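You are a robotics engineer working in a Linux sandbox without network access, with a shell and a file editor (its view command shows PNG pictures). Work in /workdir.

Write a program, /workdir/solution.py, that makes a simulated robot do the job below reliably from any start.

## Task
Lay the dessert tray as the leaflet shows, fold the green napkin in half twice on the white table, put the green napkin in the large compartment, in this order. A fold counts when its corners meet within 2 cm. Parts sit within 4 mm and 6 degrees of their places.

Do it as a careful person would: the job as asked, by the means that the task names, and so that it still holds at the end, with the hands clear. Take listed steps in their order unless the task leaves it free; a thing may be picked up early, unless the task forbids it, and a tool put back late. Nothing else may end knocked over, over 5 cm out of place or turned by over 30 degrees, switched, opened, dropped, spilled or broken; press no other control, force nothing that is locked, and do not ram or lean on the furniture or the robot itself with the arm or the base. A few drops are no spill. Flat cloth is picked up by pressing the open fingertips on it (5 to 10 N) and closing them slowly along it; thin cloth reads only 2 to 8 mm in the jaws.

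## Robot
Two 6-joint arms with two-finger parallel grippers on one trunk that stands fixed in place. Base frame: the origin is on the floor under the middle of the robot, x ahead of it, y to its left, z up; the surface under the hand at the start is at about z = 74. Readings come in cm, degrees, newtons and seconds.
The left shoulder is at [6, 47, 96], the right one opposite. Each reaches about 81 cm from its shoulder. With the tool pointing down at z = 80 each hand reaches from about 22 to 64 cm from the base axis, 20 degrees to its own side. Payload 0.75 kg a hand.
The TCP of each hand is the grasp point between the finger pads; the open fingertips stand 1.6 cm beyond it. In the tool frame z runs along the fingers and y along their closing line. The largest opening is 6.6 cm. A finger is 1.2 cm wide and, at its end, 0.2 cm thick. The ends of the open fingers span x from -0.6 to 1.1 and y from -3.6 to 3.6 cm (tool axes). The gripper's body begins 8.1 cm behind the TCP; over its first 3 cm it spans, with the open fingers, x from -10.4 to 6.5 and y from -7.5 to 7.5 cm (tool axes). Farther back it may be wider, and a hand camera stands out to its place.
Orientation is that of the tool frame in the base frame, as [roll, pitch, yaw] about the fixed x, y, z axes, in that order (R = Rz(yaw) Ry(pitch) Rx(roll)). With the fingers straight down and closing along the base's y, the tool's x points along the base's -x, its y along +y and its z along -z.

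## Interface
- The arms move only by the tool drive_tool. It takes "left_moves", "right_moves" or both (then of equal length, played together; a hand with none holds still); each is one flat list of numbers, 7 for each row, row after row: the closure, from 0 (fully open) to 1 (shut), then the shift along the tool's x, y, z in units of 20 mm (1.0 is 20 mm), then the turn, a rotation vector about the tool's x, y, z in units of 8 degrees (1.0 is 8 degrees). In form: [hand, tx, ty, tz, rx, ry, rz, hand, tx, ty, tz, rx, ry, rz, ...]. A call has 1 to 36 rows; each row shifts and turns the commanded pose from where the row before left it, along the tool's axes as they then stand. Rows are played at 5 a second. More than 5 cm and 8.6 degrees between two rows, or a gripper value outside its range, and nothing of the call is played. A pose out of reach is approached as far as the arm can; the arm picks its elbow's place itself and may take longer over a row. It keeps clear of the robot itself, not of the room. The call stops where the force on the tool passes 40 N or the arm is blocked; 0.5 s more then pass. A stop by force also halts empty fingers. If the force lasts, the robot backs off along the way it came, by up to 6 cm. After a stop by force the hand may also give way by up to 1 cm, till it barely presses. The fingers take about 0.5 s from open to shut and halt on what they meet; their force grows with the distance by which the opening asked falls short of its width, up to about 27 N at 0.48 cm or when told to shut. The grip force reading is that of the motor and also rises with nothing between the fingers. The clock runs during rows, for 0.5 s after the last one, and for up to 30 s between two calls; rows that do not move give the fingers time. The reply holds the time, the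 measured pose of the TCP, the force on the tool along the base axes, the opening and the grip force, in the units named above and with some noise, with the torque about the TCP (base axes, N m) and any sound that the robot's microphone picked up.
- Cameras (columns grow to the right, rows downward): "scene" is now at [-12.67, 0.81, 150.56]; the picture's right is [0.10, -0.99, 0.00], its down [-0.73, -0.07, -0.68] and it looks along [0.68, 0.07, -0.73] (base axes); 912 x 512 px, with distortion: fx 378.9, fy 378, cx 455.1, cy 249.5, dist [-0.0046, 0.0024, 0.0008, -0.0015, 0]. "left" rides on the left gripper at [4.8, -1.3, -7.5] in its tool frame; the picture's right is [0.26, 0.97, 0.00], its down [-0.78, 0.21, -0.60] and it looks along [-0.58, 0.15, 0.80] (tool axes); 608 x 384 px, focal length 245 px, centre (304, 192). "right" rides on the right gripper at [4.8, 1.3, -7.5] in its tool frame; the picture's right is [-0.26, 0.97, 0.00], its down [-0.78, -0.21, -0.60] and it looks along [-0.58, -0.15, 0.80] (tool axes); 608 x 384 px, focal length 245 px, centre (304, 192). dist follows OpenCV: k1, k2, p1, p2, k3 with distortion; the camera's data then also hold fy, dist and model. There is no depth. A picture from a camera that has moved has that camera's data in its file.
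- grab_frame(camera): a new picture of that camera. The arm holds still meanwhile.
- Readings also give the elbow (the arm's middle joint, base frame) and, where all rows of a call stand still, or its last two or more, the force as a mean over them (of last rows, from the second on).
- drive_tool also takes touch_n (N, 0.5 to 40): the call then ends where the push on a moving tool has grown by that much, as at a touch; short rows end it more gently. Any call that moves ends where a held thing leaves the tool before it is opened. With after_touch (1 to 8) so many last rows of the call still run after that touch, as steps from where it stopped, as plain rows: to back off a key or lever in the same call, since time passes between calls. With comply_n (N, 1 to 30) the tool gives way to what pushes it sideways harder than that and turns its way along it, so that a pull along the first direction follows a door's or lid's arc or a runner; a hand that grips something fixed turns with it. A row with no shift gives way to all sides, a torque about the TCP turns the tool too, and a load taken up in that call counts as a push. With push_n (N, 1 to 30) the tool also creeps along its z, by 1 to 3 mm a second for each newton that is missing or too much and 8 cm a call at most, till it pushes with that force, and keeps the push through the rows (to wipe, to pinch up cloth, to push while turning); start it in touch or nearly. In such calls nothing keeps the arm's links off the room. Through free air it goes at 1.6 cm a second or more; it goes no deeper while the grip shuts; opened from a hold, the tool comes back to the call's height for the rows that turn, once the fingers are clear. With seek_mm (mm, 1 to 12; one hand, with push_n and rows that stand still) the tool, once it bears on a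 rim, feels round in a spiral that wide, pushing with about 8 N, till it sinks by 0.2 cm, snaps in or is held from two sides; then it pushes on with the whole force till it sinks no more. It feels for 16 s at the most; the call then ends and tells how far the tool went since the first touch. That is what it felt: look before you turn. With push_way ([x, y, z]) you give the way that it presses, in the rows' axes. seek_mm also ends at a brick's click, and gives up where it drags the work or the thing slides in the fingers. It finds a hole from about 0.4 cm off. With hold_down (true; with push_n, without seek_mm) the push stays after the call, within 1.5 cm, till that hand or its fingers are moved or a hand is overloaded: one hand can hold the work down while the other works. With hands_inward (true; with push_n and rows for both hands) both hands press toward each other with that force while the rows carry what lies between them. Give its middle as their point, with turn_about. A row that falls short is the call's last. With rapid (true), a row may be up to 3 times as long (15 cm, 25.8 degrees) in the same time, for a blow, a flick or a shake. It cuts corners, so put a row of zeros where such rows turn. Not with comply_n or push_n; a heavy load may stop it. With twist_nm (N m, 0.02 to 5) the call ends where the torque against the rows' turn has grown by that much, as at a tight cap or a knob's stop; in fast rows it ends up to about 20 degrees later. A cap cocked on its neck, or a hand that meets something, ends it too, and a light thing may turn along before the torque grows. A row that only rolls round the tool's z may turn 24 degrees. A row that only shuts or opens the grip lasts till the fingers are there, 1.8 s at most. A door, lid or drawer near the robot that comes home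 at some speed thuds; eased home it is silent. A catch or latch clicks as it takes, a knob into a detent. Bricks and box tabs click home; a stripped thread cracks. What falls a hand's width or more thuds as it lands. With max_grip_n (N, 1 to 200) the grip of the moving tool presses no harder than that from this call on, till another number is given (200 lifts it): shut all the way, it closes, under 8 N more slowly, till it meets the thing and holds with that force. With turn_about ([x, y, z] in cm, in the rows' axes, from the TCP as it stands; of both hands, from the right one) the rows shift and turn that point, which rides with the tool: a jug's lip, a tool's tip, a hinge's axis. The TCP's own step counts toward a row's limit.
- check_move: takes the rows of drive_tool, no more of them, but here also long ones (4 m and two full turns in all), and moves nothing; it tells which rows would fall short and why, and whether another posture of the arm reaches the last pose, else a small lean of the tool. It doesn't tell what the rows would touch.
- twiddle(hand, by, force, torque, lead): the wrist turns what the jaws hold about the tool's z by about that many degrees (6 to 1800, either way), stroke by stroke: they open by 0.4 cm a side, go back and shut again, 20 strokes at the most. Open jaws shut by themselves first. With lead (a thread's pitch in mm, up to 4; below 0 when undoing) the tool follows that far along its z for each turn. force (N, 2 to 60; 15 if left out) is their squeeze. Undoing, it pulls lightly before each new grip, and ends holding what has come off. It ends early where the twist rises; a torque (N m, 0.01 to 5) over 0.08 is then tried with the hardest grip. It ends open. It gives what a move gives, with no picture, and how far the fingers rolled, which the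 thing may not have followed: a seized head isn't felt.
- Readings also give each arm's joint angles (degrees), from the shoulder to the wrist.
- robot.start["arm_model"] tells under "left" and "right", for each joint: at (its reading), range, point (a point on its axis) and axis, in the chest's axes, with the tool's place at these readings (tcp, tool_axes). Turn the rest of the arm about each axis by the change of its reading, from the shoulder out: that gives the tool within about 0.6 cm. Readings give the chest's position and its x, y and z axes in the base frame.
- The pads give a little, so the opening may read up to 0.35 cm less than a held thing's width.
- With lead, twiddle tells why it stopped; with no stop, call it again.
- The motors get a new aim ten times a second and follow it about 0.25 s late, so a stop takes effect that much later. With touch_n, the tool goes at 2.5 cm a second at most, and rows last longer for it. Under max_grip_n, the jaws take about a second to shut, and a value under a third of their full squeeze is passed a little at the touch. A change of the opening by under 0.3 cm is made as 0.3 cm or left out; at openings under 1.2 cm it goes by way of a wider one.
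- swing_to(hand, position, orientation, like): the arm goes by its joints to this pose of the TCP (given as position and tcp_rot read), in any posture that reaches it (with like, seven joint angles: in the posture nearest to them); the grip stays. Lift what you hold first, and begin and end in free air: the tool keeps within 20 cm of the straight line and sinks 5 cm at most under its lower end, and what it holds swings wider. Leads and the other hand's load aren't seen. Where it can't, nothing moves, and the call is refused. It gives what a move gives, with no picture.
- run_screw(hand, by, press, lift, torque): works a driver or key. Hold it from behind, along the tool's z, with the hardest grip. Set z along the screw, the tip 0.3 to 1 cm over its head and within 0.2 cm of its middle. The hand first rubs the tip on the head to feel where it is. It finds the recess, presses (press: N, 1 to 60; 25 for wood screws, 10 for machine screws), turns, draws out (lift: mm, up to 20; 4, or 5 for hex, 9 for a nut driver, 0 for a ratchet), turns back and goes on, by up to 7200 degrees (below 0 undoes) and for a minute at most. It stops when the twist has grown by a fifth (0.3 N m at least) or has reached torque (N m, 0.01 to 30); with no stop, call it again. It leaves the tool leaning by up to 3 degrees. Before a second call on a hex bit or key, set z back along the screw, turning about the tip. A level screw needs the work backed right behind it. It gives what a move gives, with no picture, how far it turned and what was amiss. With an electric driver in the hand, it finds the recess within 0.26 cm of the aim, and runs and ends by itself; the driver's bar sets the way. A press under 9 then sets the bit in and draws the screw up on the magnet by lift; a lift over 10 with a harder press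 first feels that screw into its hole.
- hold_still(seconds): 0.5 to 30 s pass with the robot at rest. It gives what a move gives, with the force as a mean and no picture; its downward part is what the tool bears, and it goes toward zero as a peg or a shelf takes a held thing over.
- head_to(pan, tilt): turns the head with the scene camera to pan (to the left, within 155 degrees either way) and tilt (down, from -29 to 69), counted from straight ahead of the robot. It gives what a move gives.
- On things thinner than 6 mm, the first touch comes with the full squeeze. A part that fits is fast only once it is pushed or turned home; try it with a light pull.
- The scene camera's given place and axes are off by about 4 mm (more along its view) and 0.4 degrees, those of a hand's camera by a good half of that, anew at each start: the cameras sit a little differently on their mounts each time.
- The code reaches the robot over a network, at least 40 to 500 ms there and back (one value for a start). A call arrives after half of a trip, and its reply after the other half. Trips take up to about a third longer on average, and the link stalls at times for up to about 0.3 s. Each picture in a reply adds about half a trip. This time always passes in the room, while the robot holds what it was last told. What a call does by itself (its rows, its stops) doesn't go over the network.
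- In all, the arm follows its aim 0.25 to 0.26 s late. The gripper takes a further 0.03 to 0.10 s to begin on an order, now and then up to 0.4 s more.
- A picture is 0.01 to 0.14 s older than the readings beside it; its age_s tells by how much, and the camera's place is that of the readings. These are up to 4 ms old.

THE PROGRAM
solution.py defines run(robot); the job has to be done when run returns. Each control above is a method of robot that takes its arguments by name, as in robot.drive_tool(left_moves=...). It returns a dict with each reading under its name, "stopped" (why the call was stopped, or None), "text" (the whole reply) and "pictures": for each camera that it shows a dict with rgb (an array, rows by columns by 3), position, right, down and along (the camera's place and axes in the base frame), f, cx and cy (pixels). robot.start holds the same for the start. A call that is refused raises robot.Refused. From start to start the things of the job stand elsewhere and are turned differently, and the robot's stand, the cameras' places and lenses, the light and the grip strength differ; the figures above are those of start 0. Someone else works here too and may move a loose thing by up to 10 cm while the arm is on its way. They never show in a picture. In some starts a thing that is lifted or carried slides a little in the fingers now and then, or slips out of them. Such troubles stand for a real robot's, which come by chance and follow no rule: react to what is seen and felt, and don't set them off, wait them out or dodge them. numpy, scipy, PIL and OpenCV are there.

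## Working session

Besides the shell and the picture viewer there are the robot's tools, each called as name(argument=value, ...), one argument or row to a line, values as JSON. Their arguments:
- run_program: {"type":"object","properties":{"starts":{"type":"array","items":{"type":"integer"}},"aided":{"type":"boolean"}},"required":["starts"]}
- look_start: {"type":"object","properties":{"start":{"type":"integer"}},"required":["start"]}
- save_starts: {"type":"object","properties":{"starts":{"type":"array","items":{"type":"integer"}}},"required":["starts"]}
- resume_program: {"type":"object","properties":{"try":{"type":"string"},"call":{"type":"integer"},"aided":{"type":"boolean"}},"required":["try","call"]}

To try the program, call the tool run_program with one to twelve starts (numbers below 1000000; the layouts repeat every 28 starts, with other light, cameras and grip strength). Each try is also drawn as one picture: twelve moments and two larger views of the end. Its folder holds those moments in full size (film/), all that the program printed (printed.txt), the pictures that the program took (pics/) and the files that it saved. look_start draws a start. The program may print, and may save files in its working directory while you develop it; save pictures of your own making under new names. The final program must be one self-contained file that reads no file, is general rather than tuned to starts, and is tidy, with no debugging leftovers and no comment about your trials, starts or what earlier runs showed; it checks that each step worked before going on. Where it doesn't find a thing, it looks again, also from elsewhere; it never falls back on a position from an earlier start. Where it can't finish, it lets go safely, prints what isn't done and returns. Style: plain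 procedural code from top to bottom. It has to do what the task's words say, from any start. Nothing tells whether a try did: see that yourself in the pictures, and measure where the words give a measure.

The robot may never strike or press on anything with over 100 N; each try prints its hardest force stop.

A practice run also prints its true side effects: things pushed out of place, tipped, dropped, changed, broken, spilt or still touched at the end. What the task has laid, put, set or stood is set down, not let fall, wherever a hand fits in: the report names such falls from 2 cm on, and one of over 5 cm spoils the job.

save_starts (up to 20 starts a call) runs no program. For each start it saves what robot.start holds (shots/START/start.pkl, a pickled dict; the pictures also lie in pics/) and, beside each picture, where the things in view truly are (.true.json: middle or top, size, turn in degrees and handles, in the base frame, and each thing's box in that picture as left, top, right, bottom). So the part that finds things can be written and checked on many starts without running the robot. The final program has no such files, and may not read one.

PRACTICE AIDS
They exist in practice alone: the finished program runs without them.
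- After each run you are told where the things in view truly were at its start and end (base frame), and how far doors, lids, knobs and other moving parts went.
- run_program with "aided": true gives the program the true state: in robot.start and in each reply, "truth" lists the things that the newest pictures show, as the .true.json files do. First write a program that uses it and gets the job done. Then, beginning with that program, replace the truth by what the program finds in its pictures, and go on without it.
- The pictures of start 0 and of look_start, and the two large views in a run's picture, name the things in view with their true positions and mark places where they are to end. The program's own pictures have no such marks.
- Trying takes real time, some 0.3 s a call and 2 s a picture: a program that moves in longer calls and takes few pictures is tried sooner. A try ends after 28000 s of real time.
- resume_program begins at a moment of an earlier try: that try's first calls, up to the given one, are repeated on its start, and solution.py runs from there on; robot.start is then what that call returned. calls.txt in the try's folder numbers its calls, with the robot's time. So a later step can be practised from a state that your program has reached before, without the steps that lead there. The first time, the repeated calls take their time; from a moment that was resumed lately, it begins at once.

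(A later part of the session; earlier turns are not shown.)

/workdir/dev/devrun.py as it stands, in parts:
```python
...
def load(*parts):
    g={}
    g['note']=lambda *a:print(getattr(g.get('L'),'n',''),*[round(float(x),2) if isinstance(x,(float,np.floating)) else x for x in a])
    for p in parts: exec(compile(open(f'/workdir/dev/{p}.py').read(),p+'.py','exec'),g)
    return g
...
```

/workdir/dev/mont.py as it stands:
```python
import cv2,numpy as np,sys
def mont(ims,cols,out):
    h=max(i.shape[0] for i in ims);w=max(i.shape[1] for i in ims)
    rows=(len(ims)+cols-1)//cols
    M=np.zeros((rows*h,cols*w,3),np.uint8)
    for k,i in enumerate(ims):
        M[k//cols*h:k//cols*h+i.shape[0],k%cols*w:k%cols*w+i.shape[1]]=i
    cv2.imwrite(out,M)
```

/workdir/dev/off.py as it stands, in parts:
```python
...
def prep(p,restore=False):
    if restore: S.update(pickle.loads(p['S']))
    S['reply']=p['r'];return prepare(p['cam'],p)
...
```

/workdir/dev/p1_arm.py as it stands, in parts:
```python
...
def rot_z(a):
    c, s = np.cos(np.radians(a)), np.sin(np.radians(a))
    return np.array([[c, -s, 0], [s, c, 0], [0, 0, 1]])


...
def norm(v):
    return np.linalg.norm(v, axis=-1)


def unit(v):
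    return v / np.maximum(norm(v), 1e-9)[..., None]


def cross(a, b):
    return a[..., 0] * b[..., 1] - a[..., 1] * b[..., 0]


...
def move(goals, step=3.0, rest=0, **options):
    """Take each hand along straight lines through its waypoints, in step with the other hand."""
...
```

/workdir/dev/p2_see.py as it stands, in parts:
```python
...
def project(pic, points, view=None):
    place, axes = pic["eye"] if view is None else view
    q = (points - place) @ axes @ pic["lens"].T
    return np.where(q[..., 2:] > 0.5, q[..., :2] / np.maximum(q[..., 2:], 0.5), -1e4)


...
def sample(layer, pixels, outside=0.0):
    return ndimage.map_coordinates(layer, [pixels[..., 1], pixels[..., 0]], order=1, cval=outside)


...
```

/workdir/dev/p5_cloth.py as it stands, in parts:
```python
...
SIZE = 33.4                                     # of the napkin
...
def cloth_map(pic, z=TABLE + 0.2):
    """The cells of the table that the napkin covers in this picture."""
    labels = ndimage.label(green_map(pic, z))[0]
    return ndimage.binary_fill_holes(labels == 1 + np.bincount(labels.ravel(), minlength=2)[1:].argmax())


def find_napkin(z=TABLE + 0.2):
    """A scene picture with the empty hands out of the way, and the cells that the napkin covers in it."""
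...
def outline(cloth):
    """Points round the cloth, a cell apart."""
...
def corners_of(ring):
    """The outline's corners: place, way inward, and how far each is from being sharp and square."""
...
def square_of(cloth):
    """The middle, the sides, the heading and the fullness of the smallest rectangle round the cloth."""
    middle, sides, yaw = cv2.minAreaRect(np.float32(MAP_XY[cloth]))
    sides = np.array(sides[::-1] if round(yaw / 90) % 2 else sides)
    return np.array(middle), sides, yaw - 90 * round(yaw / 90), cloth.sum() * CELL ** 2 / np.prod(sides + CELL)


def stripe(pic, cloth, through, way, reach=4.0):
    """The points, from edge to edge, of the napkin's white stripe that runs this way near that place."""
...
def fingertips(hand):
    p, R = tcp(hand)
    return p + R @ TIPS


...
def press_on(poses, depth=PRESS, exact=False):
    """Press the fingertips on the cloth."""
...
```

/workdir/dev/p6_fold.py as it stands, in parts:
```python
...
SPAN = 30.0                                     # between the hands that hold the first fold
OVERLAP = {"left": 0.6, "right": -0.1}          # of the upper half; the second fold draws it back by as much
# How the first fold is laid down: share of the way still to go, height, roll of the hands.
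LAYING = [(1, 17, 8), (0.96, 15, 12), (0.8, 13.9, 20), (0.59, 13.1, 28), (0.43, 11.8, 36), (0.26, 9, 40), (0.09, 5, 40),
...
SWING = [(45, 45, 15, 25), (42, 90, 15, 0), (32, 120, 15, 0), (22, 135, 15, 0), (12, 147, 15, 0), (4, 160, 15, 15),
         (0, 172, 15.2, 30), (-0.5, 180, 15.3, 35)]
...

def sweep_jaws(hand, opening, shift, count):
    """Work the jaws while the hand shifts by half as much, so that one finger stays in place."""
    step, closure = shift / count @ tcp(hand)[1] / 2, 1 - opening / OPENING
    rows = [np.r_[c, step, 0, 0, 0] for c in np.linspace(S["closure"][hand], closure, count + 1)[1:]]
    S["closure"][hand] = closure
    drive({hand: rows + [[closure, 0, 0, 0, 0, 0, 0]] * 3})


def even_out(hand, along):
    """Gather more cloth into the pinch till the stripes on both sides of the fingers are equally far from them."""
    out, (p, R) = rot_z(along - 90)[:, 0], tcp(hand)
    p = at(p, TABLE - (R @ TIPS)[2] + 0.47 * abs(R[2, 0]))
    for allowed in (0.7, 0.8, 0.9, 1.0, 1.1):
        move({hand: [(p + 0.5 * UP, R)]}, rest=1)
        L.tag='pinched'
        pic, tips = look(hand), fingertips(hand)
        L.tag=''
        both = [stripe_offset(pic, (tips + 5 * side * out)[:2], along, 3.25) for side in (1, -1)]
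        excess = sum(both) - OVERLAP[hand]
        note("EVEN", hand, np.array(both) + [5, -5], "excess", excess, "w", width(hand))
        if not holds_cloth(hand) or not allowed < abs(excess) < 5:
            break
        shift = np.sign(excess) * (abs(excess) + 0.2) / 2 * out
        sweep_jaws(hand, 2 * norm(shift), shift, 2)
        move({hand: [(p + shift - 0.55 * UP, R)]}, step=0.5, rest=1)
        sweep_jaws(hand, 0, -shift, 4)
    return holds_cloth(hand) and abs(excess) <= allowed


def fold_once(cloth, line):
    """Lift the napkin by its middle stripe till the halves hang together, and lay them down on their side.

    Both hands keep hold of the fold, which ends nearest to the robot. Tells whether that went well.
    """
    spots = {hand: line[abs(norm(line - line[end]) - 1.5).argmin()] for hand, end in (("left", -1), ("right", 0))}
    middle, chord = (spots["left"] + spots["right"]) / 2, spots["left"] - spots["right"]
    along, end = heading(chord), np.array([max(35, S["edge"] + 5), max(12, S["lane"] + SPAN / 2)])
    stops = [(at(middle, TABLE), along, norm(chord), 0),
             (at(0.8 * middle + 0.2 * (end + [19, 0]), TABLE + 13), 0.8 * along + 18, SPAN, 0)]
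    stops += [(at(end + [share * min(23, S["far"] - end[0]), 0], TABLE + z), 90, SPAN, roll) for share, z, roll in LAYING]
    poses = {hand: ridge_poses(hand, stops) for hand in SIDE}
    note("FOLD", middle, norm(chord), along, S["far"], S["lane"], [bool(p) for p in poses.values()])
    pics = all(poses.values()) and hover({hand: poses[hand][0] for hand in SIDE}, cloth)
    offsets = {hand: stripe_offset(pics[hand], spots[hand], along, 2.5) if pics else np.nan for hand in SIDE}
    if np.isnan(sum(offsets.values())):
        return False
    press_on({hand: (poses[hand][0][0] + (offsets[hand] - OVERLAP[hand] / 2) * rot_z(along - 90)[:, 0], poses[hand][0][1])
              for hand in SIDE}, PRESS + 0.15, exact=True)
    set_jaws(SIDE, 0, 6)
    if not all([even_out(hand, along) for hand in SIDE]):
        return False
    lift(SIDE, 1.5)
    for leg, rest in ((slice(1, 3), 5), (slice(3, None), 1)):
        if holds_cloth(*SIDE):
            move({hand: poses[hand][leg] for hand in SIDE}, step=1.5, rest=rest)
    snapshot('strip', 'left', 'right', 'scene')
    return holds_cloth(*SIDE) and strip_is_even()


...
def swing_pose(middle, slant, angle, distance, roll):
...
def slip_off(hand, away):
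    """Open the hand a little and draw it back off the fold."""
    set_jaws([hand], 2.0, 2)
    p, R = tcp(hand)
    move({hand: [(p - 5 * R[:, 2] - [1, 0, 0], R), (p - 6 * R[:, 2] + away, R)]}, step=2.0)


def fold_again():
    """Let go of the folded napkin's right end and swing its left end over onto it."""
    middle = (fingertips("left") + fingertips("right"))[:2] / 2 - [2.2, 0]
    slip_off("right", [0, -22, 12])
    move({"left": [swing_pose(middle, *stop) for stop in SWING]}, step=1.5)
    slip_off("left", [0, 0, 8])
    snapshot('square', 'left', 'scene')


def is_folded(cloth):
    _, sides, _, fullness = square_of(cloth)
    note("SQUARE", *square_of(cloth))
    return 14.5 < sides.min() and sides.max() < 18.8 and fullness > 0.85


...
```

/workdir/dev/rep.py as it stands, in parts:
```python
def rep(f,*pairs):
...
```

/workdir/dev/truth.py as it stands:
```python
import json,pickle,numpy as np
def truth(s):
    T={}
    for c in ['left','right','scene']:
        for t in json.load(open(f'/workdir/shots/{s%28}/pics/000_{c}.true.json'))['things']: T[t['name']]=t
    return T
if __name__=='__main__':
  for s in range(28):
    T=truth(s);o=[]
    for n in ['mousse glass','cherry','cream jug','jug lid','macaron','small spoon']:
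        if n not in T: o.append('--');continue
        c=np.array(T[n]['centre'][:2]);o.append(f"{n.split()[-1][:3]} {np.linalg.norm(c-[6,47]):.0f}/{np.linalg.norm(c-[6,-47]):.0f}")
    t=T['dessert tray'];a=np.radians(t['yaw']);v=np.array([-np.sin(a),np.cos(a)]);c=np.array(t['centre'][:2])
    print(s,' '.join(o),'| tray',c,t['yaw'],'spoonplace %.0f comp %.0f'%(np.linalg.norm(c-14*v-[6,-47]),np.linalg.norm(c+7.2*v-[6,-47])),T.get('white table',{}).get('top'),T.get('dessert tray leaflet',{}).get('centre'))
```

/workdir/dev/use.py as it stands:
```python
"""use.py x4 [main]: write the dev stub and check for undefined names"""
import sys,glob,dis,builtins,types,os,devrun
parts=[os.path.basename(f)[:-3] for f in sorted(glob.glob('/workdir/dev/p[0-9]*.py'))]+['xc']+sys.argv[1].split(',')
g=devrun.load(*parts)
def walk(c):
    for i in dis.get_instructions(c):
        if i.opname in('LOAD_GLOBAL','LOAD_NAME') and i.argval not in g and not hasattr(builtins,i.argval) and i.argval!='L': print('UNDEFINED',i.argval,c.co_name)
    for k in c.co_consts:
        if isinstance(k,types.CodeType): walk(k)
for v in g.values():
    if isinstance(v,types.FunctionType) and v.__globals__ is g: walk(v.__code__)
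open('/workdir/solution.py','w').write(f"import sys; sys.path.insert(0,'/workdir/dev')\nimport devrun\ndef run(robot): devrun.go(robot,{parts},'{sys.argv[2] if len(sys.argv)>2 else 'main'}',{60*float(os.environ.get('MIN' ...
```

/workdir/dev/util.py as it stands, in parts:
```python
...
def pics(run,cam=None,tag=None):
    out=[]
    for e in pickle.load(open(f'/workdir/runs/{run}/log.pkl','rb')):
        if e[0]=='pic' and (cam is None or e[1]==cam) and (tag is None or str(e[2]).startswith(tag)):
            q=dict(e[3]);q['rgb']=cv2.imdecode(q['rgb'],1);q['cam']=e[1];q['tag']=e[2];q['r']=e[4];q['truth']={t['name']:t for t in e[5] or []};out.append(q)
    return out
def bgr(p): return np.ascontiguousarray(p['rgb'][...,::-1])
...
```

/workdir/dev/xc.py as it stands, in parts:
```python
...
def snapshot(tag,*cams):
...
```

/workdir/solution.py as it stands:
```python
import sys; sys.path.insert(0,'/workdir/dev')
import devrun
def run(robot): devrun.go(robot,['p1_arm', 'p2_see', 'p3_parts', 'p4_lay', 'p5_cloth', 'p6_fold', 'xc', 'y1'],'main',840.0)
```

```bash
cd /workdir/dev && cat util.py off.py; grep -n "^def \|^[A-Z_]* = " p2_see.py p3_parts.py p4_lay.py; sed -n '/^def look/,/^def [a-k,m-z]/p' p2_see.py; sed -n '/^def stripe/,/^# ---/p' p5_cloth.py; ls ../runs | tr '\n' ' '
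```

```text
import pickle,cv2,numpy as np,glob
from mont import mont
from truth import truth
def pics(run,cam=None,tag=None):
    out=[]
    for e in pickle.load(open(f'/workdir/runs/{run}/log.pkl','rb')):
        if e[0]=='pic' and (cam is None or e[1]==cam) and (tag is None or str(e[2]).startswith(tag)):
            q=dict(e[3]);q['rgb']=cv2.imdecode(q['rgb'],1);q['cam']=e[1];q['tag']=e[2];q['r']=e[4];q['truth']={t['name']:t for t in e[5] or []};out.append(q)
    return out
def bgr(p): return np.ascontiguousarray(p['rgb'][...,::-1])
np.set_printoptions(precision=2,suppress=True,linewidth=200)
"""offline helpers"""
import devrun,types,os
from util import *
G=devrun.load(*[p for p in ['p1_arm','p2_see','p3_parts','p4_lay','p5_cloth','p6_fold'] if os.path.exists(f'/workdir/dev/{p}.py')]);globals().update({k:v for k,v in G.items() if not k.startswith('__')})
def start(s):
    d=pickle.load(open(f'/workdir/shots/{s}/start.pkl','rb'));begin(types.SimpleNamespace(start=d));return d
def prep(p,restore=False):
    if restore: S.update(pickle.loads(p['S']))
    S['reply']=p['r'];return prepare(p['cam'],p)
G['L']=types.SimpleNamespace(tag='',n='')
p2_see.py:4:FINGER_EDGES = np.array([[[0.854, 0.174, 1.6], [1.457, 1.478, -1.4]],
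p2_see.py:8:def given_axes(shot):
p2_see.py:13:def prepare(camera, shot):
p2_see.py:49:def look(camera):
p2_see.py:53:def mount(hand, error):
p2_see.py:59:def eye(pic, error):
p2_see.py:68:def project(pic, points, view=None):
p2_see.py:74:def on_level(pic, pixels, z, view=None):
p2_see.py:82:def sample(layer, pixels, outside=0.0):
p2_see.py:86:def across(pic, points, along, outward, view=None):
p2_see.py:95:def snap(pixels, normals, reach, response, least):
p2_see.py:106:def finger_edges(pic, side):
p2_see.py:110:def match_fingers(pics, reach=18):
p2_see.py:132:TRAY_HALF = np.array([11.3, 18.5])
p2_see.py:133:TRAY_FLOOR = 0.6
p2_see.py:134:RINGS = [(-7.0, 3.0, 1.2, 0.4), (0.5, 2.405, 1.2, 0.4), (7.4, 2.117, 0.9, 0.2)]      # u, radius, top, width
p2_see.py:135:RING_ROW = -8.52
p2_see.py:136:COMPARTMENT = np.array([0.0, 7.2, TRAY_FLOOR])
p2_see.py:140:def tray_outline():
p2_see.py:164:def from_tray(points, tray=None):
p2_see.py:169:def in_tray(points):
p2_see.py:173:def match_tray(pic, view, tray, reach):
p2_see.py:195:def misfit(pic, view, points, pixels, normals):
p2_see.py:199:def tamed(residuals, scale):
p2_see.py:204:def fit_tray(pic, tray, reaches, slack=(1e-3, 1e-3), view=None):
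p2_see.py:226:CELL = 0.25                                     # cm to a cell of the maps of the table
p2_see.py:227:MAP_ORIGIN = np.array([15.0, -75.0])
p2_see.py:228:MAP_XY = MAP_ORIGIN + CELL * np.stack(np.mgrid[:340, :620], -1)
p2_see.py:231:def from_above(pic, layer, z, outside=0.0):
p2_see.py:237:def find_tray(pic):
p2_see.py:252:def sight_tray(pic):
p3_parts.py:3:def turned(*profile):
p3_parts.py:8:def lip(radius, angles, spout=0.4):
p3_parts.py:13:HANDLE = np.array([[u, s * v, z] for u in (-6.0, 0.6) for s in (-1, 1)
p3_parts.py:22:PARTS = {
p3_parts.py:44:def colour_mask(pic, name, leeway=0, vivid=0.25, sheen=0):
p3_parts.py:51:def standing(place, yaw=0.0):
p3_parts.py:56:def hulls(pic, name, pose):
p3_parts.py:66:def silhouette(pic, name, pose):
p3_parts.py:72:def match_part(pic, name, pose, reach):
p3_parts.py:114:def fit_part(pics, name, pose, spread, reaches=(1.0, 0.5, 0.3, 0.15), axes=np.eye(3)):
p3_parts.py:139:def on_table(name):
p3_parts.py:144:def bowl_contrast(pic, pose):
p3_parts.py:156:def find_spout(pic, pose):
p3_parts.py:171:def search_part(pic, name, mask):
p3_parts.py:208:DRAWINGS = np.array([(0, 13.4, 22.8), (0, -0.3, 5.7), (0, -13.2, 5.3), (0, -2.5, 22.4), (0, -16, 22.1),
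p3_parts.py:212:def pixel_grid(pic):
p3_parts.py:216:def find_table_edge(pic):
p3_parts.py:224:def find_leaflet(pic):
p3_parts.py:239:def before_leaflet(points):
p3_parts.py:245:def on_tray(place):
p3_parts.py:249:def level(name, place):
p3_parts.py:255:def find_parts(pic, names):
p3_parts.py:279:def adjust(pics, sightings):
p3_parts.py:314:def calibrate(pics):
p3_parts.py:331:def begin(robot):
p4_lay.py:3:def disc(radius):
p4_lay.py:7:def on_map(layer, points):
p4_lay.py:12:def spine(name, pose):
p4_lay.py:17:def relief(without=None):
p4_lay.py:35:def hand_points(opening):
p4_lay.py:48:def within_reach(hand, p, R):
p4_lay.py:61:def travel(goals, over=TABLE + 12, alone=True):
p4_lay.py:79:def napkin_mask(pic):
p4_lay.py:87:def turn_head(pan):
p4_lay.py:92:def overview(pan=0.0):
p4_lay.py:99:def move_tray(tray):
p4_lay.py:107:def take_stock(names, pan=0.0):
p4_lay.py:122:def viewpoint(hand, target, R, distance):
p4_lay.py:127:def survey():
p4_lay.py:155:TURNS = np.arange(0, 360, 15)                   # of the hand about the upright, counted from the part's heading
p4_lay.py:156:LEANS = (-40, -30, -20, -10, 0, 10, 20, 30, 40, 45, 50, 55, 60)
p4_lay.py:157:ROLLS = (0, -8, 8, -16, 16, -24, 24)            # of the spoon about its handle, to reach farther
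p4_lay.py:158:MARGINS = ((0.0, 1000), (0.5, 6), (1.0, 2), (2.0, 0.7))     # what it costs to pass a thing closer than that
p4_lay.py:161:def rolled(pose, roll):
p4_lay.py:167:def grasp_pose(name, pose, lean, turn):
p4_lay.py:172:def jaw_gap(name, in_place):
p4_lay.py:177:def grasp_costs(name, pose, reliefs, in_place=False):
p4_lay.py:201:def free_spots(name):
p4_lay.py:209:def plan_move(name, target):
p4_lay.py:243:NUDGES = [(0, 0), (0.12, 0), (-0.12, 0), (0, 0.12), (0, -0.12)]
p4_lay.py:246:def look_by_tray(hand):
p4_lay.py:268:def tool_in(pic):
p4_lay.py:275:def turn_by_spout(pic, pose):
p4_lay.py:284:def locate(pic, name):
p4_lay.py:300:def grip(hand, squeeze):
p4_lay.py:305:def withdraw(hand, distance=8.0):
p4_lay.py:311:def pick(name, hand, lean, turn, roll):
p4_lay.py:341:def holds(hand, name):
p4_lay.py:345:def watch_held(hand, name, by_tray):
p4_lay.py:365:def carrying_pose(goal, above):
p4_lay.py:371:def carry(hand, name, goal):
p4_lay.py:393:def lower(hand, name, goal, nudge):
p4_lay.py:414:def put(name, hand, goal):
p4_lay.py:438:def place_of(name):
p4_lay.py:447:def side_view(hands, name, away_from):
p4_lay.py:463:def sits_right(name, hand, leeway=1.0):
p4_lay.py:485:def lay(name, waiting):
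p4_lay.py:510:def still_sits(name):
p4_lay.py:523:HANDLES = np.array([(0, -18.1, 0.9), (0, 18.1, 0.9), (10.9, 3, 0.9), (-10.9, 3, 0.9)])      # on the rim
p4_lay.py:524:GYRATION = 11.5                                 # the tray's weight rests about this far from its middle
p4_lay.py:527:def tray_pose(middle, yaw):
p4_lay.py:532:def drawn(handle, goal):
p4_lay.py:544:def plan_slide(goal):
p4_lay.py:563:def slide_tray(goal, within=2.0, degrees=10):
p4_lay.py:585:def tray_for_laying():
p4_lay.py:598:def tray_for_napkin(home):
def look(camera):
    return prepare(camera, S["robot"].grab_frame(camera=camera)["pictures"][camera])


def mount(hand, error):
def stripe(pic, cloth, through, way, reach=4.0):
    """The points, from edge to edge, of the napkin's white stripe that runs this way near that place."""
    F, aside, along = rot_z(way)[:2, :2], np.arange(-reach - 0.75, reach + 0.8, CELL), np.arange(-22, 22, 2 * CELL)
    points = through + np.stack(np.meshgrid(along, aside, indexing="ij"), -1) @ F.T
    pale = np.log(0.06 + sample(pic["rgb"][..., 0], project(pic, np.dstack([points, np.full(points.shape[:2], TABLE + 0.3)]))))
    points = points[:, 3:-3]
    score = np.clip(pale[:, 3:-3] - np.maximum(pale[:, :-6], pale[:, 6:]), 0, 0.4) * on_map(cloth, points)
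    jump = 0.03 * (np.arange(score.shape[1])[:, None] - np.arange(score.shape[1])) ** 2
    for k in range(1, len(score)):
        score[k] += (score[k - 1] - jump).max(1)
    path = [score[-1].argmax()]
    for row in score[-2::-1]:
        path.append((row - jump[path[-1]]).argmax())
    line = ndimage.zoom(ndimage.gaussian_filter1d(points[np.arange(len(path)), path[::-1]], 1.5, axis=0), (4, 1), order=1)
    return line[on_map(cloth, line)]


# ---------------------------------------------------------------- handling cloth
003_start0 004_start0 004_start12 004_start2 004_start8 005_start0 005_start5 005_start8 006_start11 006_start16 006_start20 006_start21 007_start11 007_start12 007_start2 008_start0 008_start10 008_start19 008_start3 008_start5 008_start7 009_start19 010_start10 010_start19 010_start25 010_start27 010_start4 010_start7 011_start19 011_start23 011_start25 011_start27 011_start4 011_start5 012_start13 012_start15 012_start17 012_start23 012_start4 012_start5 013_start23 014_start13 015_start5 016_start10 016_start12 016_start19 016_start2 016_start23 016_start27 016_start3 016_start4 017_start10 017_start12 017_start19 017_start2 017_start23 017_start25 017_start27 017_start3 018_start10 018_start12 018_start13 018_start19 018_start2 018_start23 018_start27 018_start3 019_start10 019_start12 019_start13 019_start19 019_start2 019_start23 019_start27 019_start3 020_start10 020_start12 020_start13 020_start19 020_start2 020_start23 020_start27 020_start3 021_start3 022_start3 023_start3 024_start3 025_start3 026_start3 027_start3 028_start3 029_start3 030_start0 030_start12 030_start13 030_start2 030_start23 030_start3 030_start4 030_start7 031_start0 032_start0 033_start0 034_start0 035_start0 036_start0 037_start0 038_start0 039_start0 040_start0 041_start0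 042_start4 043_start0 044_start0 045_start0 046_start0 047_start0 048_start4 049_start0 050_start0 051_start0 
```

```bash
cd /workdir/dev && sed -n 1,105p p2_see.py && sed -n 226,236p p2_see.py && cat > wb0.py <<'EOF'
from off import *
out=[]
for run in sorted(os.listdir('/workdir/runs')):
    if not(run[:3] in('018','019','020','030','050','051','047')): continue
    try: P=pics(run)
    except Exception as e: print(run,e);continue
    k=0
    for p in P:
        if p['cam']=='scene' or NAPKIN not in p['truth'] or p['tag']!='above': continue
        C=np.array(p['truth'][NAPKIN]['own_corners']);t=np.array(p['r'][p['cam']+'_position'])
        d=norm(C[:,:2]-t[:2])
        if d.min()<7: p['run']=run;p['corner']=int(d.argmin());out.append(p);k+=1
    print(run,k,end='; ')
pickle.dump(out,open('wb.pkl','wb'));print(len(out),np.bincount([p['corner'] for p in out]))
EOF
python wb0.py
```

```text
# ---------------------------------------------------------------- pictures

# A finger's two outline edges, from its tip backward: tool x, distance from the gripping face, tool z.
FINGER_EDGES = np.array([[[0.854, 0.174, 1.6], [1.457, 1.478, -1.4]],
                         [[-0.102, -0.007, 1.6], [-1.161, 0.284, -1.4]]])


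def given_axes(shot):
    u, _, v = np.linalg.svd(np.column_stack([shot["right"], shot["down"], shot["along"]]))
    return u @ v


def prepare(camera, shot):
    """A picture without distortion and colour cast, in which the table's brightness is about 1."""
    lens = np.array([[shot["f"], 0, shot["cx"] - 0.5], [0, shot.get("fy", shot["f"]), shot["cy"] - 0.5],
                     [0, 0, 1]])
    rgb = np.asarray(shot["rgb"], np.float32)
    if shot.get("dist") is not None:
        maps = cv2.initUndistortRectifyMap(lens, np.array(shot["dist"], float), None, lens,
                                           rgb.shape[1::-1], cv2.CV_32FC1)
        rgb = np.clip(cv2.remap(rgb, *maps, cv2.INTER_CUBIC, borderMode=cv2.BORDER_REPLICATE), 0, 255)
    rgb = cv2.GaussianBlur(rgb, (0, 0), 0.7)
    some = rgb[::4, ::4].reshape(-1, 3)
    pale = some[(some.min(1) > 0.62 * some.max(1)) & (some[:, 1] > 80) & (some.max(1) < 250)]
    if len(pale) > 300:
        S["white"][camera] = np.median(pale[pale[:, 1] >= np.median(pale[:, 1])], axis=0)
    rgb = rgb / S["white"][camera]
    red, green, blue = np.moveaxis(np.log(rgb + 0.06), 2, 0)
    pic = {"camera": camera, "lens": lens, "rgb": rgb, "light": rgb @ np.float32([0.3, 0.6, 0.1]),
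           "warm": red - blue, "rosy": red + blue - 2 * green, "green": green - np.maximum(red, blue - 0.1),
           "given": (np.array(shot["position"], float), given_axes(shot))}
    pic["vivid"], pic["hue"] = cv2.cartToPolar(pic["warm"], pic["rosy"], angleInDegrees=True)
    pic["wood"] = ((pic["warm"] > 0.2) & (green - blue > 0.07) & (pic["light"] < 0.45 + pic["warm"])).astype(np.float32)
    pic["fingers"] = np.zeros(rgb.shape[:2], np.float32)
    if camera in SIDE:
        offset, turn = S["mount"][camera]
        R = pic["given"][1] @ turn.T
        pic["joints"], pic["gap"] = inverse(camera, pic["given"][0] - R @ offset, R), width(camera)
        for side in (-1, 1):
            (a, a2), (b, b2) = project(pic, finger_edges(pic, side), mount(camera, S["error"][camera]))
            wedge = np.int32([a + 900 * unit(a2 - a), a, b, b + 900 * unit(b2 - b)])
            cv2.fillPoly(pic["fingers"], [wedge], 1.0)
            cv2.line(pic["fingers"], np.int32(a + 165 * unit(a2 - a)).tolist(), wedge[0].tolist(), 1.0, 60)
        pic["fingers"] = cv2.dilate(pic["fingers"], np.ones((5, 5)))
    pic["eye"] = eye(pic, S["error"][camera])
    return pic


def look(camera):
    return prepare(camera, S["robot"].grab_frame(camera=camera)["pictures"][camera])


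def mount(hand, error):
    """A hand camera's true place and axes in its tool frame."""
    offset, turn = S["mount"][hand]
    return offset + error[6:9], rot_vec(error[9:12]) @ turn


def eye(pic, error):
    """The true place and axes of the camera that took the picture."""
    if pic["camera"] not in SIDE:
        return pic["given"][0] + error[:3], rot_vec(error[3:]) @ pic["given"][1]
    p, R = forward(pic["camera"], pic["joints"] + error[:6])
    offset, turn = mount(pic["camera"], error)
    return p + R @ offset, R @ turn


def project(pic, points, view=None):
    place, axes = pic["eye"] if view is None else view
    q = (points - place) @ axes @ pic["lens"].T
    return np.where(q[..., 2:] > 0.5, q[..., :2] / np.maximum(q[..., 2:], 0.5), -1e4)


def on_level(pic, pixels, z, view=None):
    """Where the rays through the pixels reach the height z."""
    place, axes = pic["eye"] if view is None else view
    pixels = np.asarray(pixels, float)
    rays = np.concatenate([pixels, np.ones_like(pixels[..., :1])], -1) @ (axes @ np.linalg.inv(pic["lens"])).T
    return place + rays * (z - place[2]) / np.minimum(rays[..., 2:], -1e-3)


def sample(layer, pixels, outside=0.0):
    return ndimage.map_coordinates(layer, [pixels[..., 1], pixels[..., 0]], order=1, cval=outside)


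def across(pic, points, along, outward, view=None):
    """Pixels of points on an edge, the edge's outward normals there and the pixels to a cm outward."""
    pixels = project(pic, points, view)
    run = unit(project(pic, points + 0.05 * along, view) - pixels)
    normals = np.stack([run[:, 1], -run[:, 0]], 1)
    scale = np.sum((project(pic, points + 0.05 * outward, view) - pixels) * normals, 1) / 0.05
    return pixels, normals * np.sign(scale)[:, None], abs(scale)


def snap(pixels, normals, reach, response, least):
    """Shift each pixel along its normal to where response(pixels) peaks; also which of them found one."""
    steps = np.arange(-reach, reach + 0.1, 0.5)
    values = response(pixels[:, None] + steps[:, None] * normals[:, None])
    best, each = values.argmax(1), np.arange(len(pixels))
    k = np.clip(best, 1, len(steps) - 2)
    before, peak, after = values[each, k - 1], values[each, k], values[each, k + 1]
    shift = steps[k] + np.clip(0.25 * (before - after) / np.minimum(before + after - 2 * peak, -1e-6), -1, 1)
    return pixels + shift[:, None] * normals, (k == best) & (peak > least)


CELL = 0.25                                     # cm to a cell of the maps of the table
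MAP_ORIGIN = np.array([15.0, -75.0])
MAP_XY = MAP_ORIGIN + CELL * np.stack(np.mgrid[:340, :620], -1)


def from_above(pic, layer, z, outside=0.0):
    """A layer of the picture as a map of the level z; rows run along x, columns along y."""
    return sample(layer.astype(np.float32), project(pic, np.dstack([MAP_XY, np.full(MAP_XY.shape[:2], z)])),
                  outside)


018_start10 8; 018_start12 9; 018_start13 11; 018_start19 7; 018_start2 10; 018_start23 5; 018_start27 14; 018_start3 10; 019_start10 6; 019_start12 6; 019_start13 13; 019_start19 7; 019_start2 16; 019_start23 16; 019_start27 13; 019_start3 14; 020_start10 6; 020_start12 8; 020_start13 4; 020_start19 7; 020_start2 6; 020_start23 8; 020_start27 5; 020_start3 5; 030_start0 4; 030_start12 10; 030_start13 6; 030_start2 7; 030_start23 8; 030_start3 8; 030_start4 10; 030_start7 11; 047_start0 1; 050_start0 52; 051_start0 2; 333 [ 65  98  56 114]
```

```bash
cd /workdir/dev && cat > wb1.py <<'EOF'
from off import *
P=pickle.load(open('wb.pkl','rb'));rng=np.random.default_rng(1);ims=[]
for c in range(4):
    Q=[p for p in P if p['corner']==c and p['run'][:3]!='050']
    for k in rng.choice(len(Q),5,False):
        p=Q[k];ims.append(cv2.putText(np.ascontiguousarray(bgr(p)[0:220,134:474]),f"{c} {p['run']} {p['cam']}",(3,14),0,.5,(0,255,255),1))
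mont(ims,5,'a.png')
EOF
python wb1.py
```

```text
(no output)
```

View /workdir/dev/a.png

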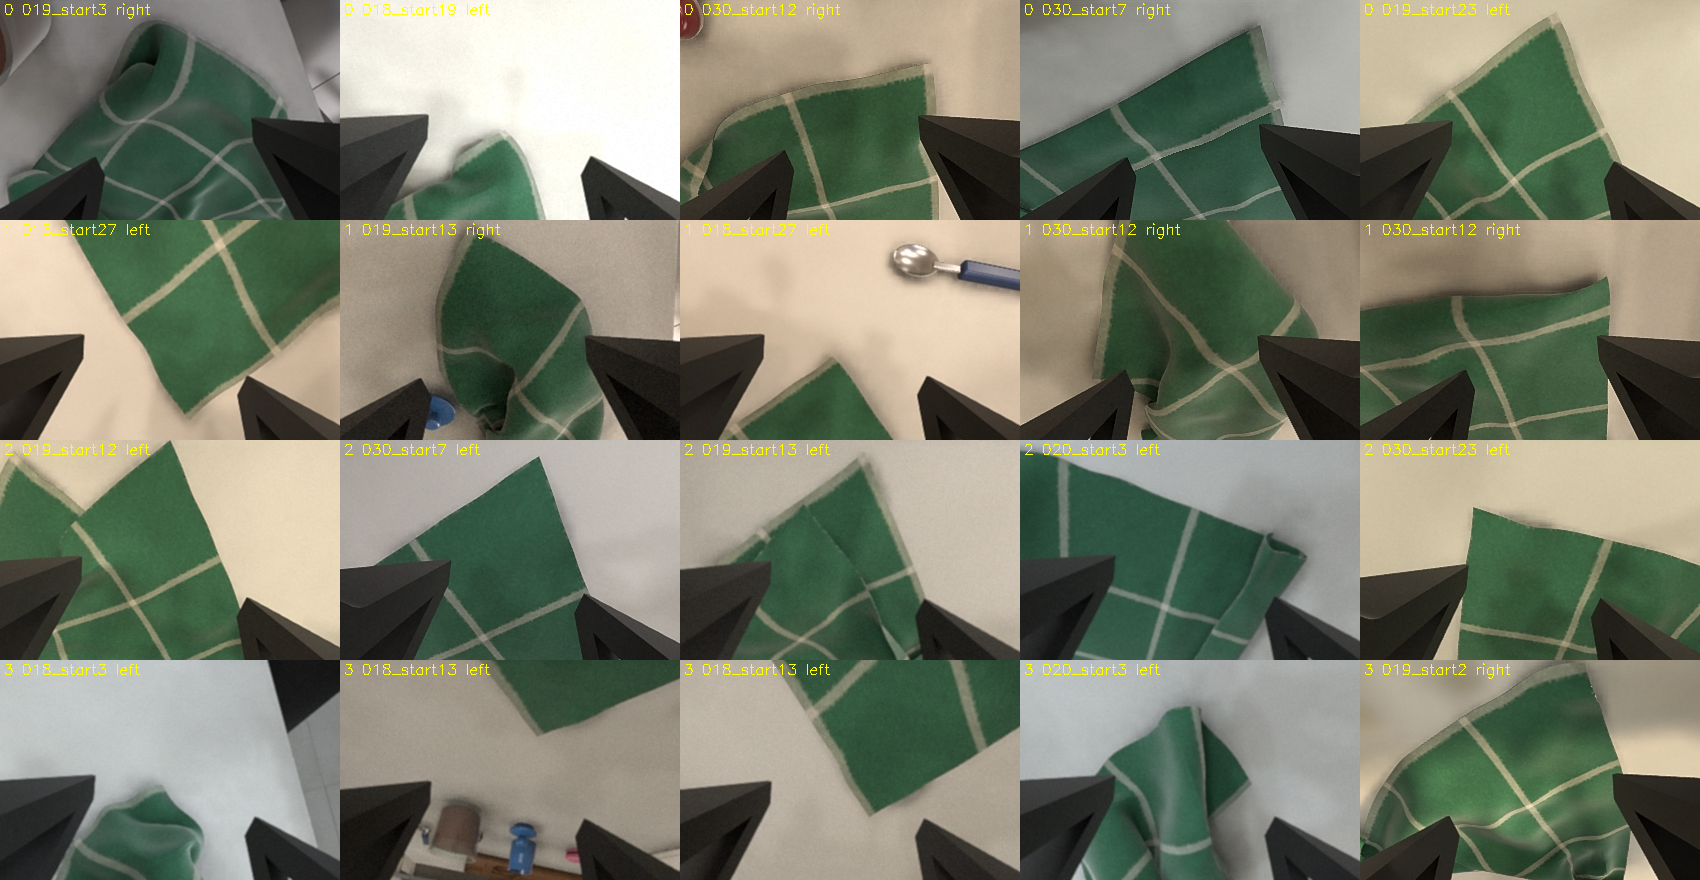

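```bash
cd /workdir/dev && cat > wb2.py <<'EOF'
from off import *
P=pickle.load(open('wb.pkl','rb'))
def shades(pic, ring, outward):
    steps=np.arange(-2,3,0.05)
    rays=ring[:,None]+steps[:,None]*outward[:,None]
    pixels=project(pic,np.dstack([rays,np.full(rays.shape[:2],TABLE+0.2)]))
    red=sample(pic['rgb'][...,0],pixels);green=sample(pic['green'],pixels)>0.2
    ok=(sample(pic['fingers'],pixels,1).max(1)==0)&green[:,:8].all(1)&~green[:,-25:].any(1)
    last=len(steps)-1-green[ok,::-1].argmax(1)
    return np.array([r[k-4:k+25] for r,k in zip(red[ok],last)]).reshape(-1,29)
R={0:[],2:[]}
for p in P:
    if p['corner'] not in R: continue
    C=np.array(p['truth'][NAPKIN]['own_corners']);c=C[p['corner']]
    if c[2]>74.5 or np.sort(norm(C-c))[1]<12: continue
    pic=prep(p,True);cl=cloth_map(pic);ring=outline(cl)
    cs=[k for k in corners_of(ring) if norm(k['place']-c[:2])<1.6 and abs(k['angle']-90)<12]
    if not cs: continue
    t=unit(np.roll(ring,-4,0)-np.roll(ring,4,0));n=np.c_[t[:,1],-t[:,0]]*np.sign(cross(ring,np.roll(ring,-1,0)).sum())
    for s in(1,-1):
        k=(cs[0]['index']+s*np.arange(9,28))%len(ring)
        pr=shades(pic,ring[k],n[k])
        if len(pr)>5: R[p['corner']].append(np.median(pr/pr[:,-3:-2],0))
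for c in R:
    A=np.array(R[c]);print(c,len(A));print(np.percentile(A,[5,25,50,75,95],0)[:,::2])
    print(np.sort(A[:,10]/A[:,22]).round(2))
EOF
python wb2.py
```

```text
0 28
[[0.25 0.29 0.41 0.59 0.65 0.65 0.64 0.65 0.73 0.8  0.85 0.9  0.96 1.   1.  ]
 [0.27 0.31 0.43 0.6  0.68 0.69 0.68 0.69 0.77 0.85 0.9  0.94 0.97 1.   1.  ]
 [0.28 0.32 0.44 0.62 0.69 0.69 0.69 0.7  0.82 0.91 0.94 0.97 0.99 1.   1.01]
 [0.29 0.33 0.46 0.64 0.72 0.72 0.71 0.73 0.83 0.94 0.96 0.98 0.99 1.   1.02]
 [0.32 0.38 0.52 0.71 0.8  0.81 0.81 0.82 0.88 0.97 0.98 0.99 1.   1.   1.03]]
[0.66 0.67 0.69 0.69 0.7  0.7  0.7  0.7  0.7  0.7  0.71 0.71 0.71 0.71 0.71 0.71 0.73 0.73 0.74 0.75 0.75 0.76 0.77 0.8  0.83 0.83 0.88 1.  ]
2 10
[[0.26 0.27 0.34 0.55 0.7  0.76 0.81 0.86 0.9  0.93 0.96 0.98 0.99 1.   1.  ]
 [0.28 0.29 0.36 0.62 0.8  0.86 0.9  0.93 0.96 0.98 0.99 0.99 0.99 1.   1.  ]
 [0.29 0.31 0.4  0.7  0.84 0.88 0.92 0.95 0.97 0.99 0.99 1.   1.   1.   1.  ]
 [0.32 0.33 0.43 0.78 0.94 0.96 0.98 0.99 1.   1.   1.   1.   1.   1.   1.  ]
 [0.33 0.35 0.45 0.83 0.99 0.99 1.   1.01 1.01 1.01 1.   1.   1.   1.   1.01]]
[0.74 0.82 0.86 0.87 0.88 0.89 0.95 0.96 0.97 1.01]
```

```bash
cd /workdir/dev && cat rep.py && cp p5_cloth.py p6_fold.py bak/ && python - <<'EOF'
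from rep import rep
rep('p6_fold.py',
'''OVERLAP = {"left": 0.6, "right": -0.1}          # of the upper half; the second fold draws it back by as much
''','''BORDER = 0.6                                    # a pale stripe runs along two of the napkin's edges
OVERLAP = {"left": 0.65, "right": -0.95}        # of the upper half: the second fold skews the halves the other way
''',
'''def sweep_jaws(''','''def pale_side(pics, cloth, way):
    """1 if the napkin's edge that faces this way has the pale border, -1 if the opposite one has, 0 if neither shows."""
    votes, ring, steps = [0.0], outline(cloth), np.arange(-2, 3, 0.05)
    for side in (1, -1):
        out = side * rot_z(way)[:2, 0]
        edge = ring[(abs(unit(np.roll(ring, 4, 0) - np.roll(ring, -4, 0)) @ out) < 0.35) & ((ring - ring.mean(0)) @ out > 0)]
        rays = edge[:, None] + steps[:, None] * out
        for pic in pics:
            pixels = project(pic, np.dstack([rays, np.full(rays.shape[:2], TABLE + 0.2)]))
            red, green = sample(pic["rgb"][..., 0], pixels), sample(pic["green"], pixels) > 0.2
            clear = ~sample(pic["fingers"], pixels, 1).any(1) & green[:, :8].all(1) & ~green[:, -20:].any(1)
            ends = len(steps) - green[clear, ::-1].argmax(1)
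            if len(ends) > 8:                   # an edge that is tucked under shows no border either
                shade = np.median([ray[end + 8] / ray[end + 15] for ray, end in zip(red[clear], ends)])
                note("shade", way, side, pic["camera"], len(ends), shade)
                votes.append(side * np.clip(0.86 - shade, -0.03 - 0.01 * side, 0.1))
    return np.sign(sum(votes))


def sweep_jaws(''',
'def even_out(hand, along):','def even_out(hand, along, overlap):',
'sum(both) - OVERLAP[hand]','sum(both) - overlap',
'''    press_on({hand: (poses[hand][0][0] + (offsets[hand] - OVERLAP[hand] / 2)''','''    S["border"] = BORDER * np.array([pale_side(pics.values(), cloth, way) for way in (along - 90, along)])
    overlap = {hand: OVERLAP[hand] - S["border"][0] for hand in SIDE}
    note("BORDER", S["border"], true_border())
    press_on({hand: (poses[hand][0][0] + (offsets[hand] - overlap[hand] / 2)''',
'even_out(hand, along) for','even_out(hand, along, overlap[hand]) for',
('def fold_again():','def is_folded'),'''def top_corner(pic, cloth, near, border):
    """Where the open corner of the uppermost layer lies, going by its two stripes; near is a guess."""
    corner = np.full(2, np.nan)
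    for axis, sign in ((0, 1), (1, -1)):
        line = stripe(pic, cloth, near + SIZE / 4 * np.array([-1, 1]), 90 * (1 - axis), 3.0) - near
        along, aside = line[:, 1 - axis], line[:, axis]
        used = abs(sign * along - 6.5) < 5
        if used.sum() > 30:
            corner[axis] = np.polyval(np.polyfit(along[used], aside[used], 1), 2 * sign) + sign * SIZE / 4 + border[axis] / 2
    return near + corner


def fold_again():
    """Let go of the folded napkin's right end, and swing its left end over till the corners lie on each other."""
    middle = (fingertips("left") + fingertips("right"))[:2] / 2 - [2.2, 0]
    slip_off("right", [0, -22, 12])
    goal = top_corner(*find_napkin(), middle + [SIZE / 2, -SIZE / 2], S["border"]) + LAG
    note("GOAL", goal - LAG, true_corners())
    shift, first = np.array([-0.5, S["border"][1]]), 0
    for _ in range(4):
        move({"left": [swing_pose(middle + shift * min(k / 4, 1), *SWING[k])
                       for k in [*range(len(SWING) - 2, first, -1)] * bool(first) + [*range(first, len(SWING))]]}, step=1.5)
        miss, first = goal - top_corner(*find_napkin(), goal, S["border"] * [-1, -1]), 3
        note("SWUNG", shift, "miss", miss, "seen", goal - miss, true_corners())
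        if not 0.5 < norm(miss) < 4:
            break
        shift = np.clip(shift + miss - [0, 0.6 * miss[0]], -2.5, 2.5)
    slip_off("left", [0, 0, 8])
    snapshot('square', 'left', 'scene')


''')
EOF
cat >> xc.py <<'EOF'
def true_corners():
    return np.array(L.truth[NAPKIN]['own_corners'])[:,:2].round(1).tolist() if NAPKIN in L.truth else ''
def true_border():
    if NAPKIN not in L.truth: return ''
    C=np.array(L.truth[NAPKIN]['own_corners'])[:,:2];return np.sign(C[0]-C.mean(0))
EOF
sed -n '/^def fold_again/,/^def is_f/p' p6_fold.py | tail -8
cat > wb3.py <<'EOF'
from off import *
for run,n0 in (('051_start0',16),('047_start0',1),('047_start0',25),('032_start0',1)):
    P=pics(run);print(run,[(p['n'],p['tag'],p['cam'][0]) for p in P][:14])
    st=[p for p in P if p['n']<=n0+4 and p['cam']=='scene'][-1];cl=cloth_map(prep(st,True))
    hp=[prep(p) for p in P if p['n']>st['n'] and p['tag']=='above'][:2];yaw=square_of(cl)[2]
    C=np.array(st['truth'][NAPKIN]['own_corners'])[:,:2]
    print([pale_side(hp,cl,w) for w in(yaw,yaw+90)],np.sign(C[0]-C.mean(0)))
P={p['n']:p for p in pics('051_start0')}
for n,b in((38,[-.6,-.6]),(50,[.6,.6])):
    p=P[max(k for k in P if k<=n and P[k]['cam']=='scene')];pic=prep(p,True);print(p['n'],top_corner(pic,cloth_map(pic),np.array([49.5,-4.7]),np.array(b)),p['truth'][NAPKIN]['own_corners'])
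EOF
python wb3.py
```

```text
def rep(f,*pairs):
    s=open(f).read()
    for a,b in zip(pairs[::2],pairs[1::2]):
        if isinstance(a,tuple):
            i=s.index(a[0]);j=s.index(a[1],i+1) if a[1] else len(s);s=s[:i]+b+s[j:]
        else:
            assert a in s,a;s=s.replace(a,b)
    open(f,'w').write(s)
        if not 0.5 < norm(miss) < 4:
            break
        shift = np.clip(shift + miss - [0, 0.6 * miss[0]], -2.5, 2.5)
    slip_off("left", [0, 0, 8])
    snapshot('square', 'left', 'scene')


def is_folded(cloth):
051_start0 [(1, 'state', 's'), (3, 'above', 'l'), (4, 'above', 'r'), (16, 'state', 's'), (18, 'above', 'l'), (19, 'above', 'r'), (29, 'pinched', 'l'), (31, 'pinched', 'r'), (35, 'strip', 'l'), (36, 'strip', 'r'), (37, 'strip', 's'), (38, 'state', 's'), (45, 'square', 'l'), (46, 'square', 's')]
 shade -0.74 1 left 11 0.99
 shade -0.74 1 right 13 0.98
 shade -0.74 -1 right 16 0.96
 shade 89.26 1 left 74 0.97
 shade 89.26 -1 left 12 0.89
 shade 89.26 -1 right 56 0.76
[np.float32(-1.0), np.float32(-1.0)] [-1. -1.]
047_start0 [(1, 'state', 's'), (3, 'above', 'l'), (4, 'above', 'r'), (18, 'pinched', 'l'), (19, 'pinched', 'r'), (43, 'pinched', 'l'), (44, 'pinched', 'r'), (48, 'strip', 'l'), (49, 'strip', 'r'), (50, 'strip', 's'), (51, 'state', 's'), (58, 'square', 'l'), (59, 'square', 's'), (62, '', 's')]
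 shade 4.24 1 left 33 0.98
 shade 4.24 1 right 15 0.9
 shade 94.24 1 left 50 0.96
 shade 94.24 -1 left 26 0.86
 shade 94.24 -1 right 11 1.06
[np.float32(-1.0), np.float32(-1.0)] [-1. -1.]
047_start0 [(1, 'state', 's'), (3, 'above', 'l'), (4, 'above', 'r'), (18, 'pinched', 'l'), (19, 'pinched', 'r'), (43, 'pinched', 'l'), (44, 'pinched', 'r'), (48, 'strip', 'l'), (49, 'strip', 'r'), (50, 'strip', 's'), (51, 'state', 's'), (58, 'square', 'l'), (59, 'square', 's'), (62, '', 's')]
 shade 4.24 1 left 33 0.98
 shade 4.24 1 right 15 0.9
 shade 94.24 1 left 50 0.96
 shade 94.24 -1 left 26 0.86
 shade 94.24 -1 right 11 1.06
[np.float32(-1.0), np.float32(-1.0)] [-1. -1.]
032_start0 [(1, '', 's'), (3, 'above', 'l'), (4, 'above', 'r'), (5, 'fpre', 's'), (19, 'fheld', 's'), (21, 'fhang', 's'), (23, 'fdown', 's'), (28, 's0', 's'), (30, 's45_45', 's'), (32, 's45_90', 's'), (34, 's45_130', 's'), (36, 's42_160', 's'), (38, 's30_165', 's'), (40, 's20_168', 's')]
[np.float64(0.0), np.float64(0.0)] [-1. -1.]
38 [50.38 -4.74] [[49.9, -4.9, 74.1], [50.9, -4.7, 74.1], [50.0, 28.2, 74.3], [50.0, 27.7, 74.1]]
50 [50.26 -2.72] [[49.4, -4.9, 74.1], [50.0, -5.0, 74.1], [49.9, -4.6, 74.2], [50.7, -2.5, 74.7]]
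```

```bash
cd /workdir/dev && python - <<'EOF'
from util import *
P={p['n']:p for p in pics('051_start0')}
mont([bgr(P[18]),bgr(P[19])],2,'a.png')
EOF
```

```text
(no output)
```

View /workdir/dev/a.png

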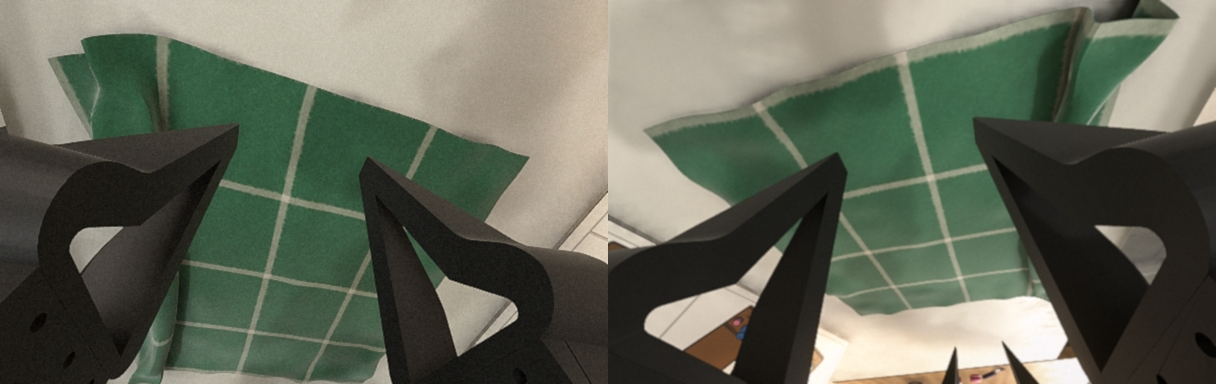

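```bash
cd /workdir/dev && python - <<'EOF'
from rep import rep
rep('p6_fold.py','np.arange(-2, 3, 0.05)','np.arange(-1.5, 2.5, 0.05)','green[:, :8].all(1)','green[:, :5].all(1)','len(ends) > 8:   ','len(ends) > 5:   ',
'# How the first fold is laid','''LAG = np.array([-0.2, 0.75])                    # of the outermost corner, which has the longest way round the second fold
# How the first fold is laid''','S["border"] * [-1, -1]','-S["border"]')
EOF
python wb3.py | head -12; MIN=14 python use.py y1
```

```text
051_start0 [(1, 'state', 's'), (3, 'above', 'l'), (4, 'above', 'r'), (16, 'state', 's'), (18, 'above', 'l'), (19, 'above', 'r'), (29, 'pinched', 'l'), (31, 'pinched', 'r'), (35, 'strip', 'l'), (36, 'strip', 'r'), (37, 'strip', 's'), (38, 'state', 's'), (45, 'square', 'l'), (46, 'square', 's')]
 shade -0.74 1 left 11 0.99
 shade -0.74 1 right 13 0.98
 shade -0.74 -1 right 12 0.95
 shade 89.26 1 left 78 0.97
 shade 89.26 -1 left 19 0.9
 shade 89.26 -1 right 64 0.76
[np.float32(-1.0), np.float32(-1.0)] [-1. -1.]
047_start0 [(1, 'state', 's'), (3, 'above', 'l'), (4, 'above', 'r'), (18, 'pinched', 'l'), (19, 'pinched', 'r'), (43, 'pinched', 'l'), (44, 'pinched', 'r'), (48, 'strip', 'l'), (49, 'strip', 'r'), (50, 'strip', 's'), (51, 'state', 's'), (58, 'square', 'l'), (59, 'square', 's'), (62, '', 's')]
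 shade 4.24 1 left 39 0.98
 shade 4.24 1 right 22 0.88
 shade 94.24 1 left 55 0.97
ok ['p1_arm', 'p2_see', 'p3_parts', 'p4_lay', 'p5_cloth', 'p6_fold', 'xc', 'y1']
```

resume_program(
  try="030_start0",
  call=89,
  aided=true,
)

```text
start 0: the program ran to its end; ended at 527 s after 97 calls; force stops 0; side effects: dt napkin is still touched; picture: runs/052_start0/film.png
truly, at the start (base frame, cm): dessert tray middle [49.9, -26.4, 75.0], turned -95.0 degrees; mousse glass middle [43.3, 8.3, 77.2], turned 62.0 degrees; cherry middle [34.7, 3.6, 75.0], turned -52.0 degrees; cream jug middle [46.9, -6.0, 76.5], turned -125.0 degrees; jug lid middle [55.7, -5.9, 75.3], turned -72.0 degrees; macaron middle [55.5, 1.4, 75.0], turned -144.0 degrees; small spoon middle [28.4, 12.0, 74.5], turned 133.0 degrees; green napkin middle [46.1, 29.7, 76.3], its own corners [[51.5, 28.7, 74.1], [48.9, 20.3, 74.1], [41.5, 24.0, 74.1], [47.7, 41.0, 74.1]], 21% lying open; white table top [52.5, 10.0, 74.0], turned -90.0 degrees; large compartment top [57.1, -27.1, 74.5], turned -95.0 degrees; dessert tray leaflet middle [71.9, 15.4, 87.3], turned -86.0 degrees
truly, at the end (base frame, cm): dessert tray middle [49.9, -26.4, 75.0], turned -95.0 degrees; mousse glass middle [60.5, 80.9, 77.2], turned 132.0 degrees; cherry middle [47.5, 82.1, 75.0], turned 45.0 degrees; cream jug middle [41.4, -26.3, 77.5], turned -143.0 degrees; jug lid middle [36.8, -16.5, 75.9], turned -68.0 degrees; macaron middle [42.3, 82.2, 75.0], turned -58.0 degrees; small spoon middle [36.8, 79.2, 74.5], turned -120.0 degrees; green napkin middle [42.4, 3.8, 74.6], its own corners [[53.0, -0.8, 74.1], [53.2, -0.8, 74.3], [52.1, -1.5, 74.3], [49.7, -0.7, 75.1]], 25% lying open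; white table top [52.5, 10.0, 74.0], turned -90.0 degrees; dessert tray leaflet middle [71.9, 15.4, 87.3], turned -86.0 degrees
truly, parts that move: light switch rocker turns from -7 (shut) to 7 (open) degrees: 7 at the start, 7 to 7 on the way, 7 at the end
or('dev time limit')
                                 ^^^^^^^^^^^^^^^^^^^^^^^^^^^^^^^^^^^^
TimeoutError: dev time limit
```

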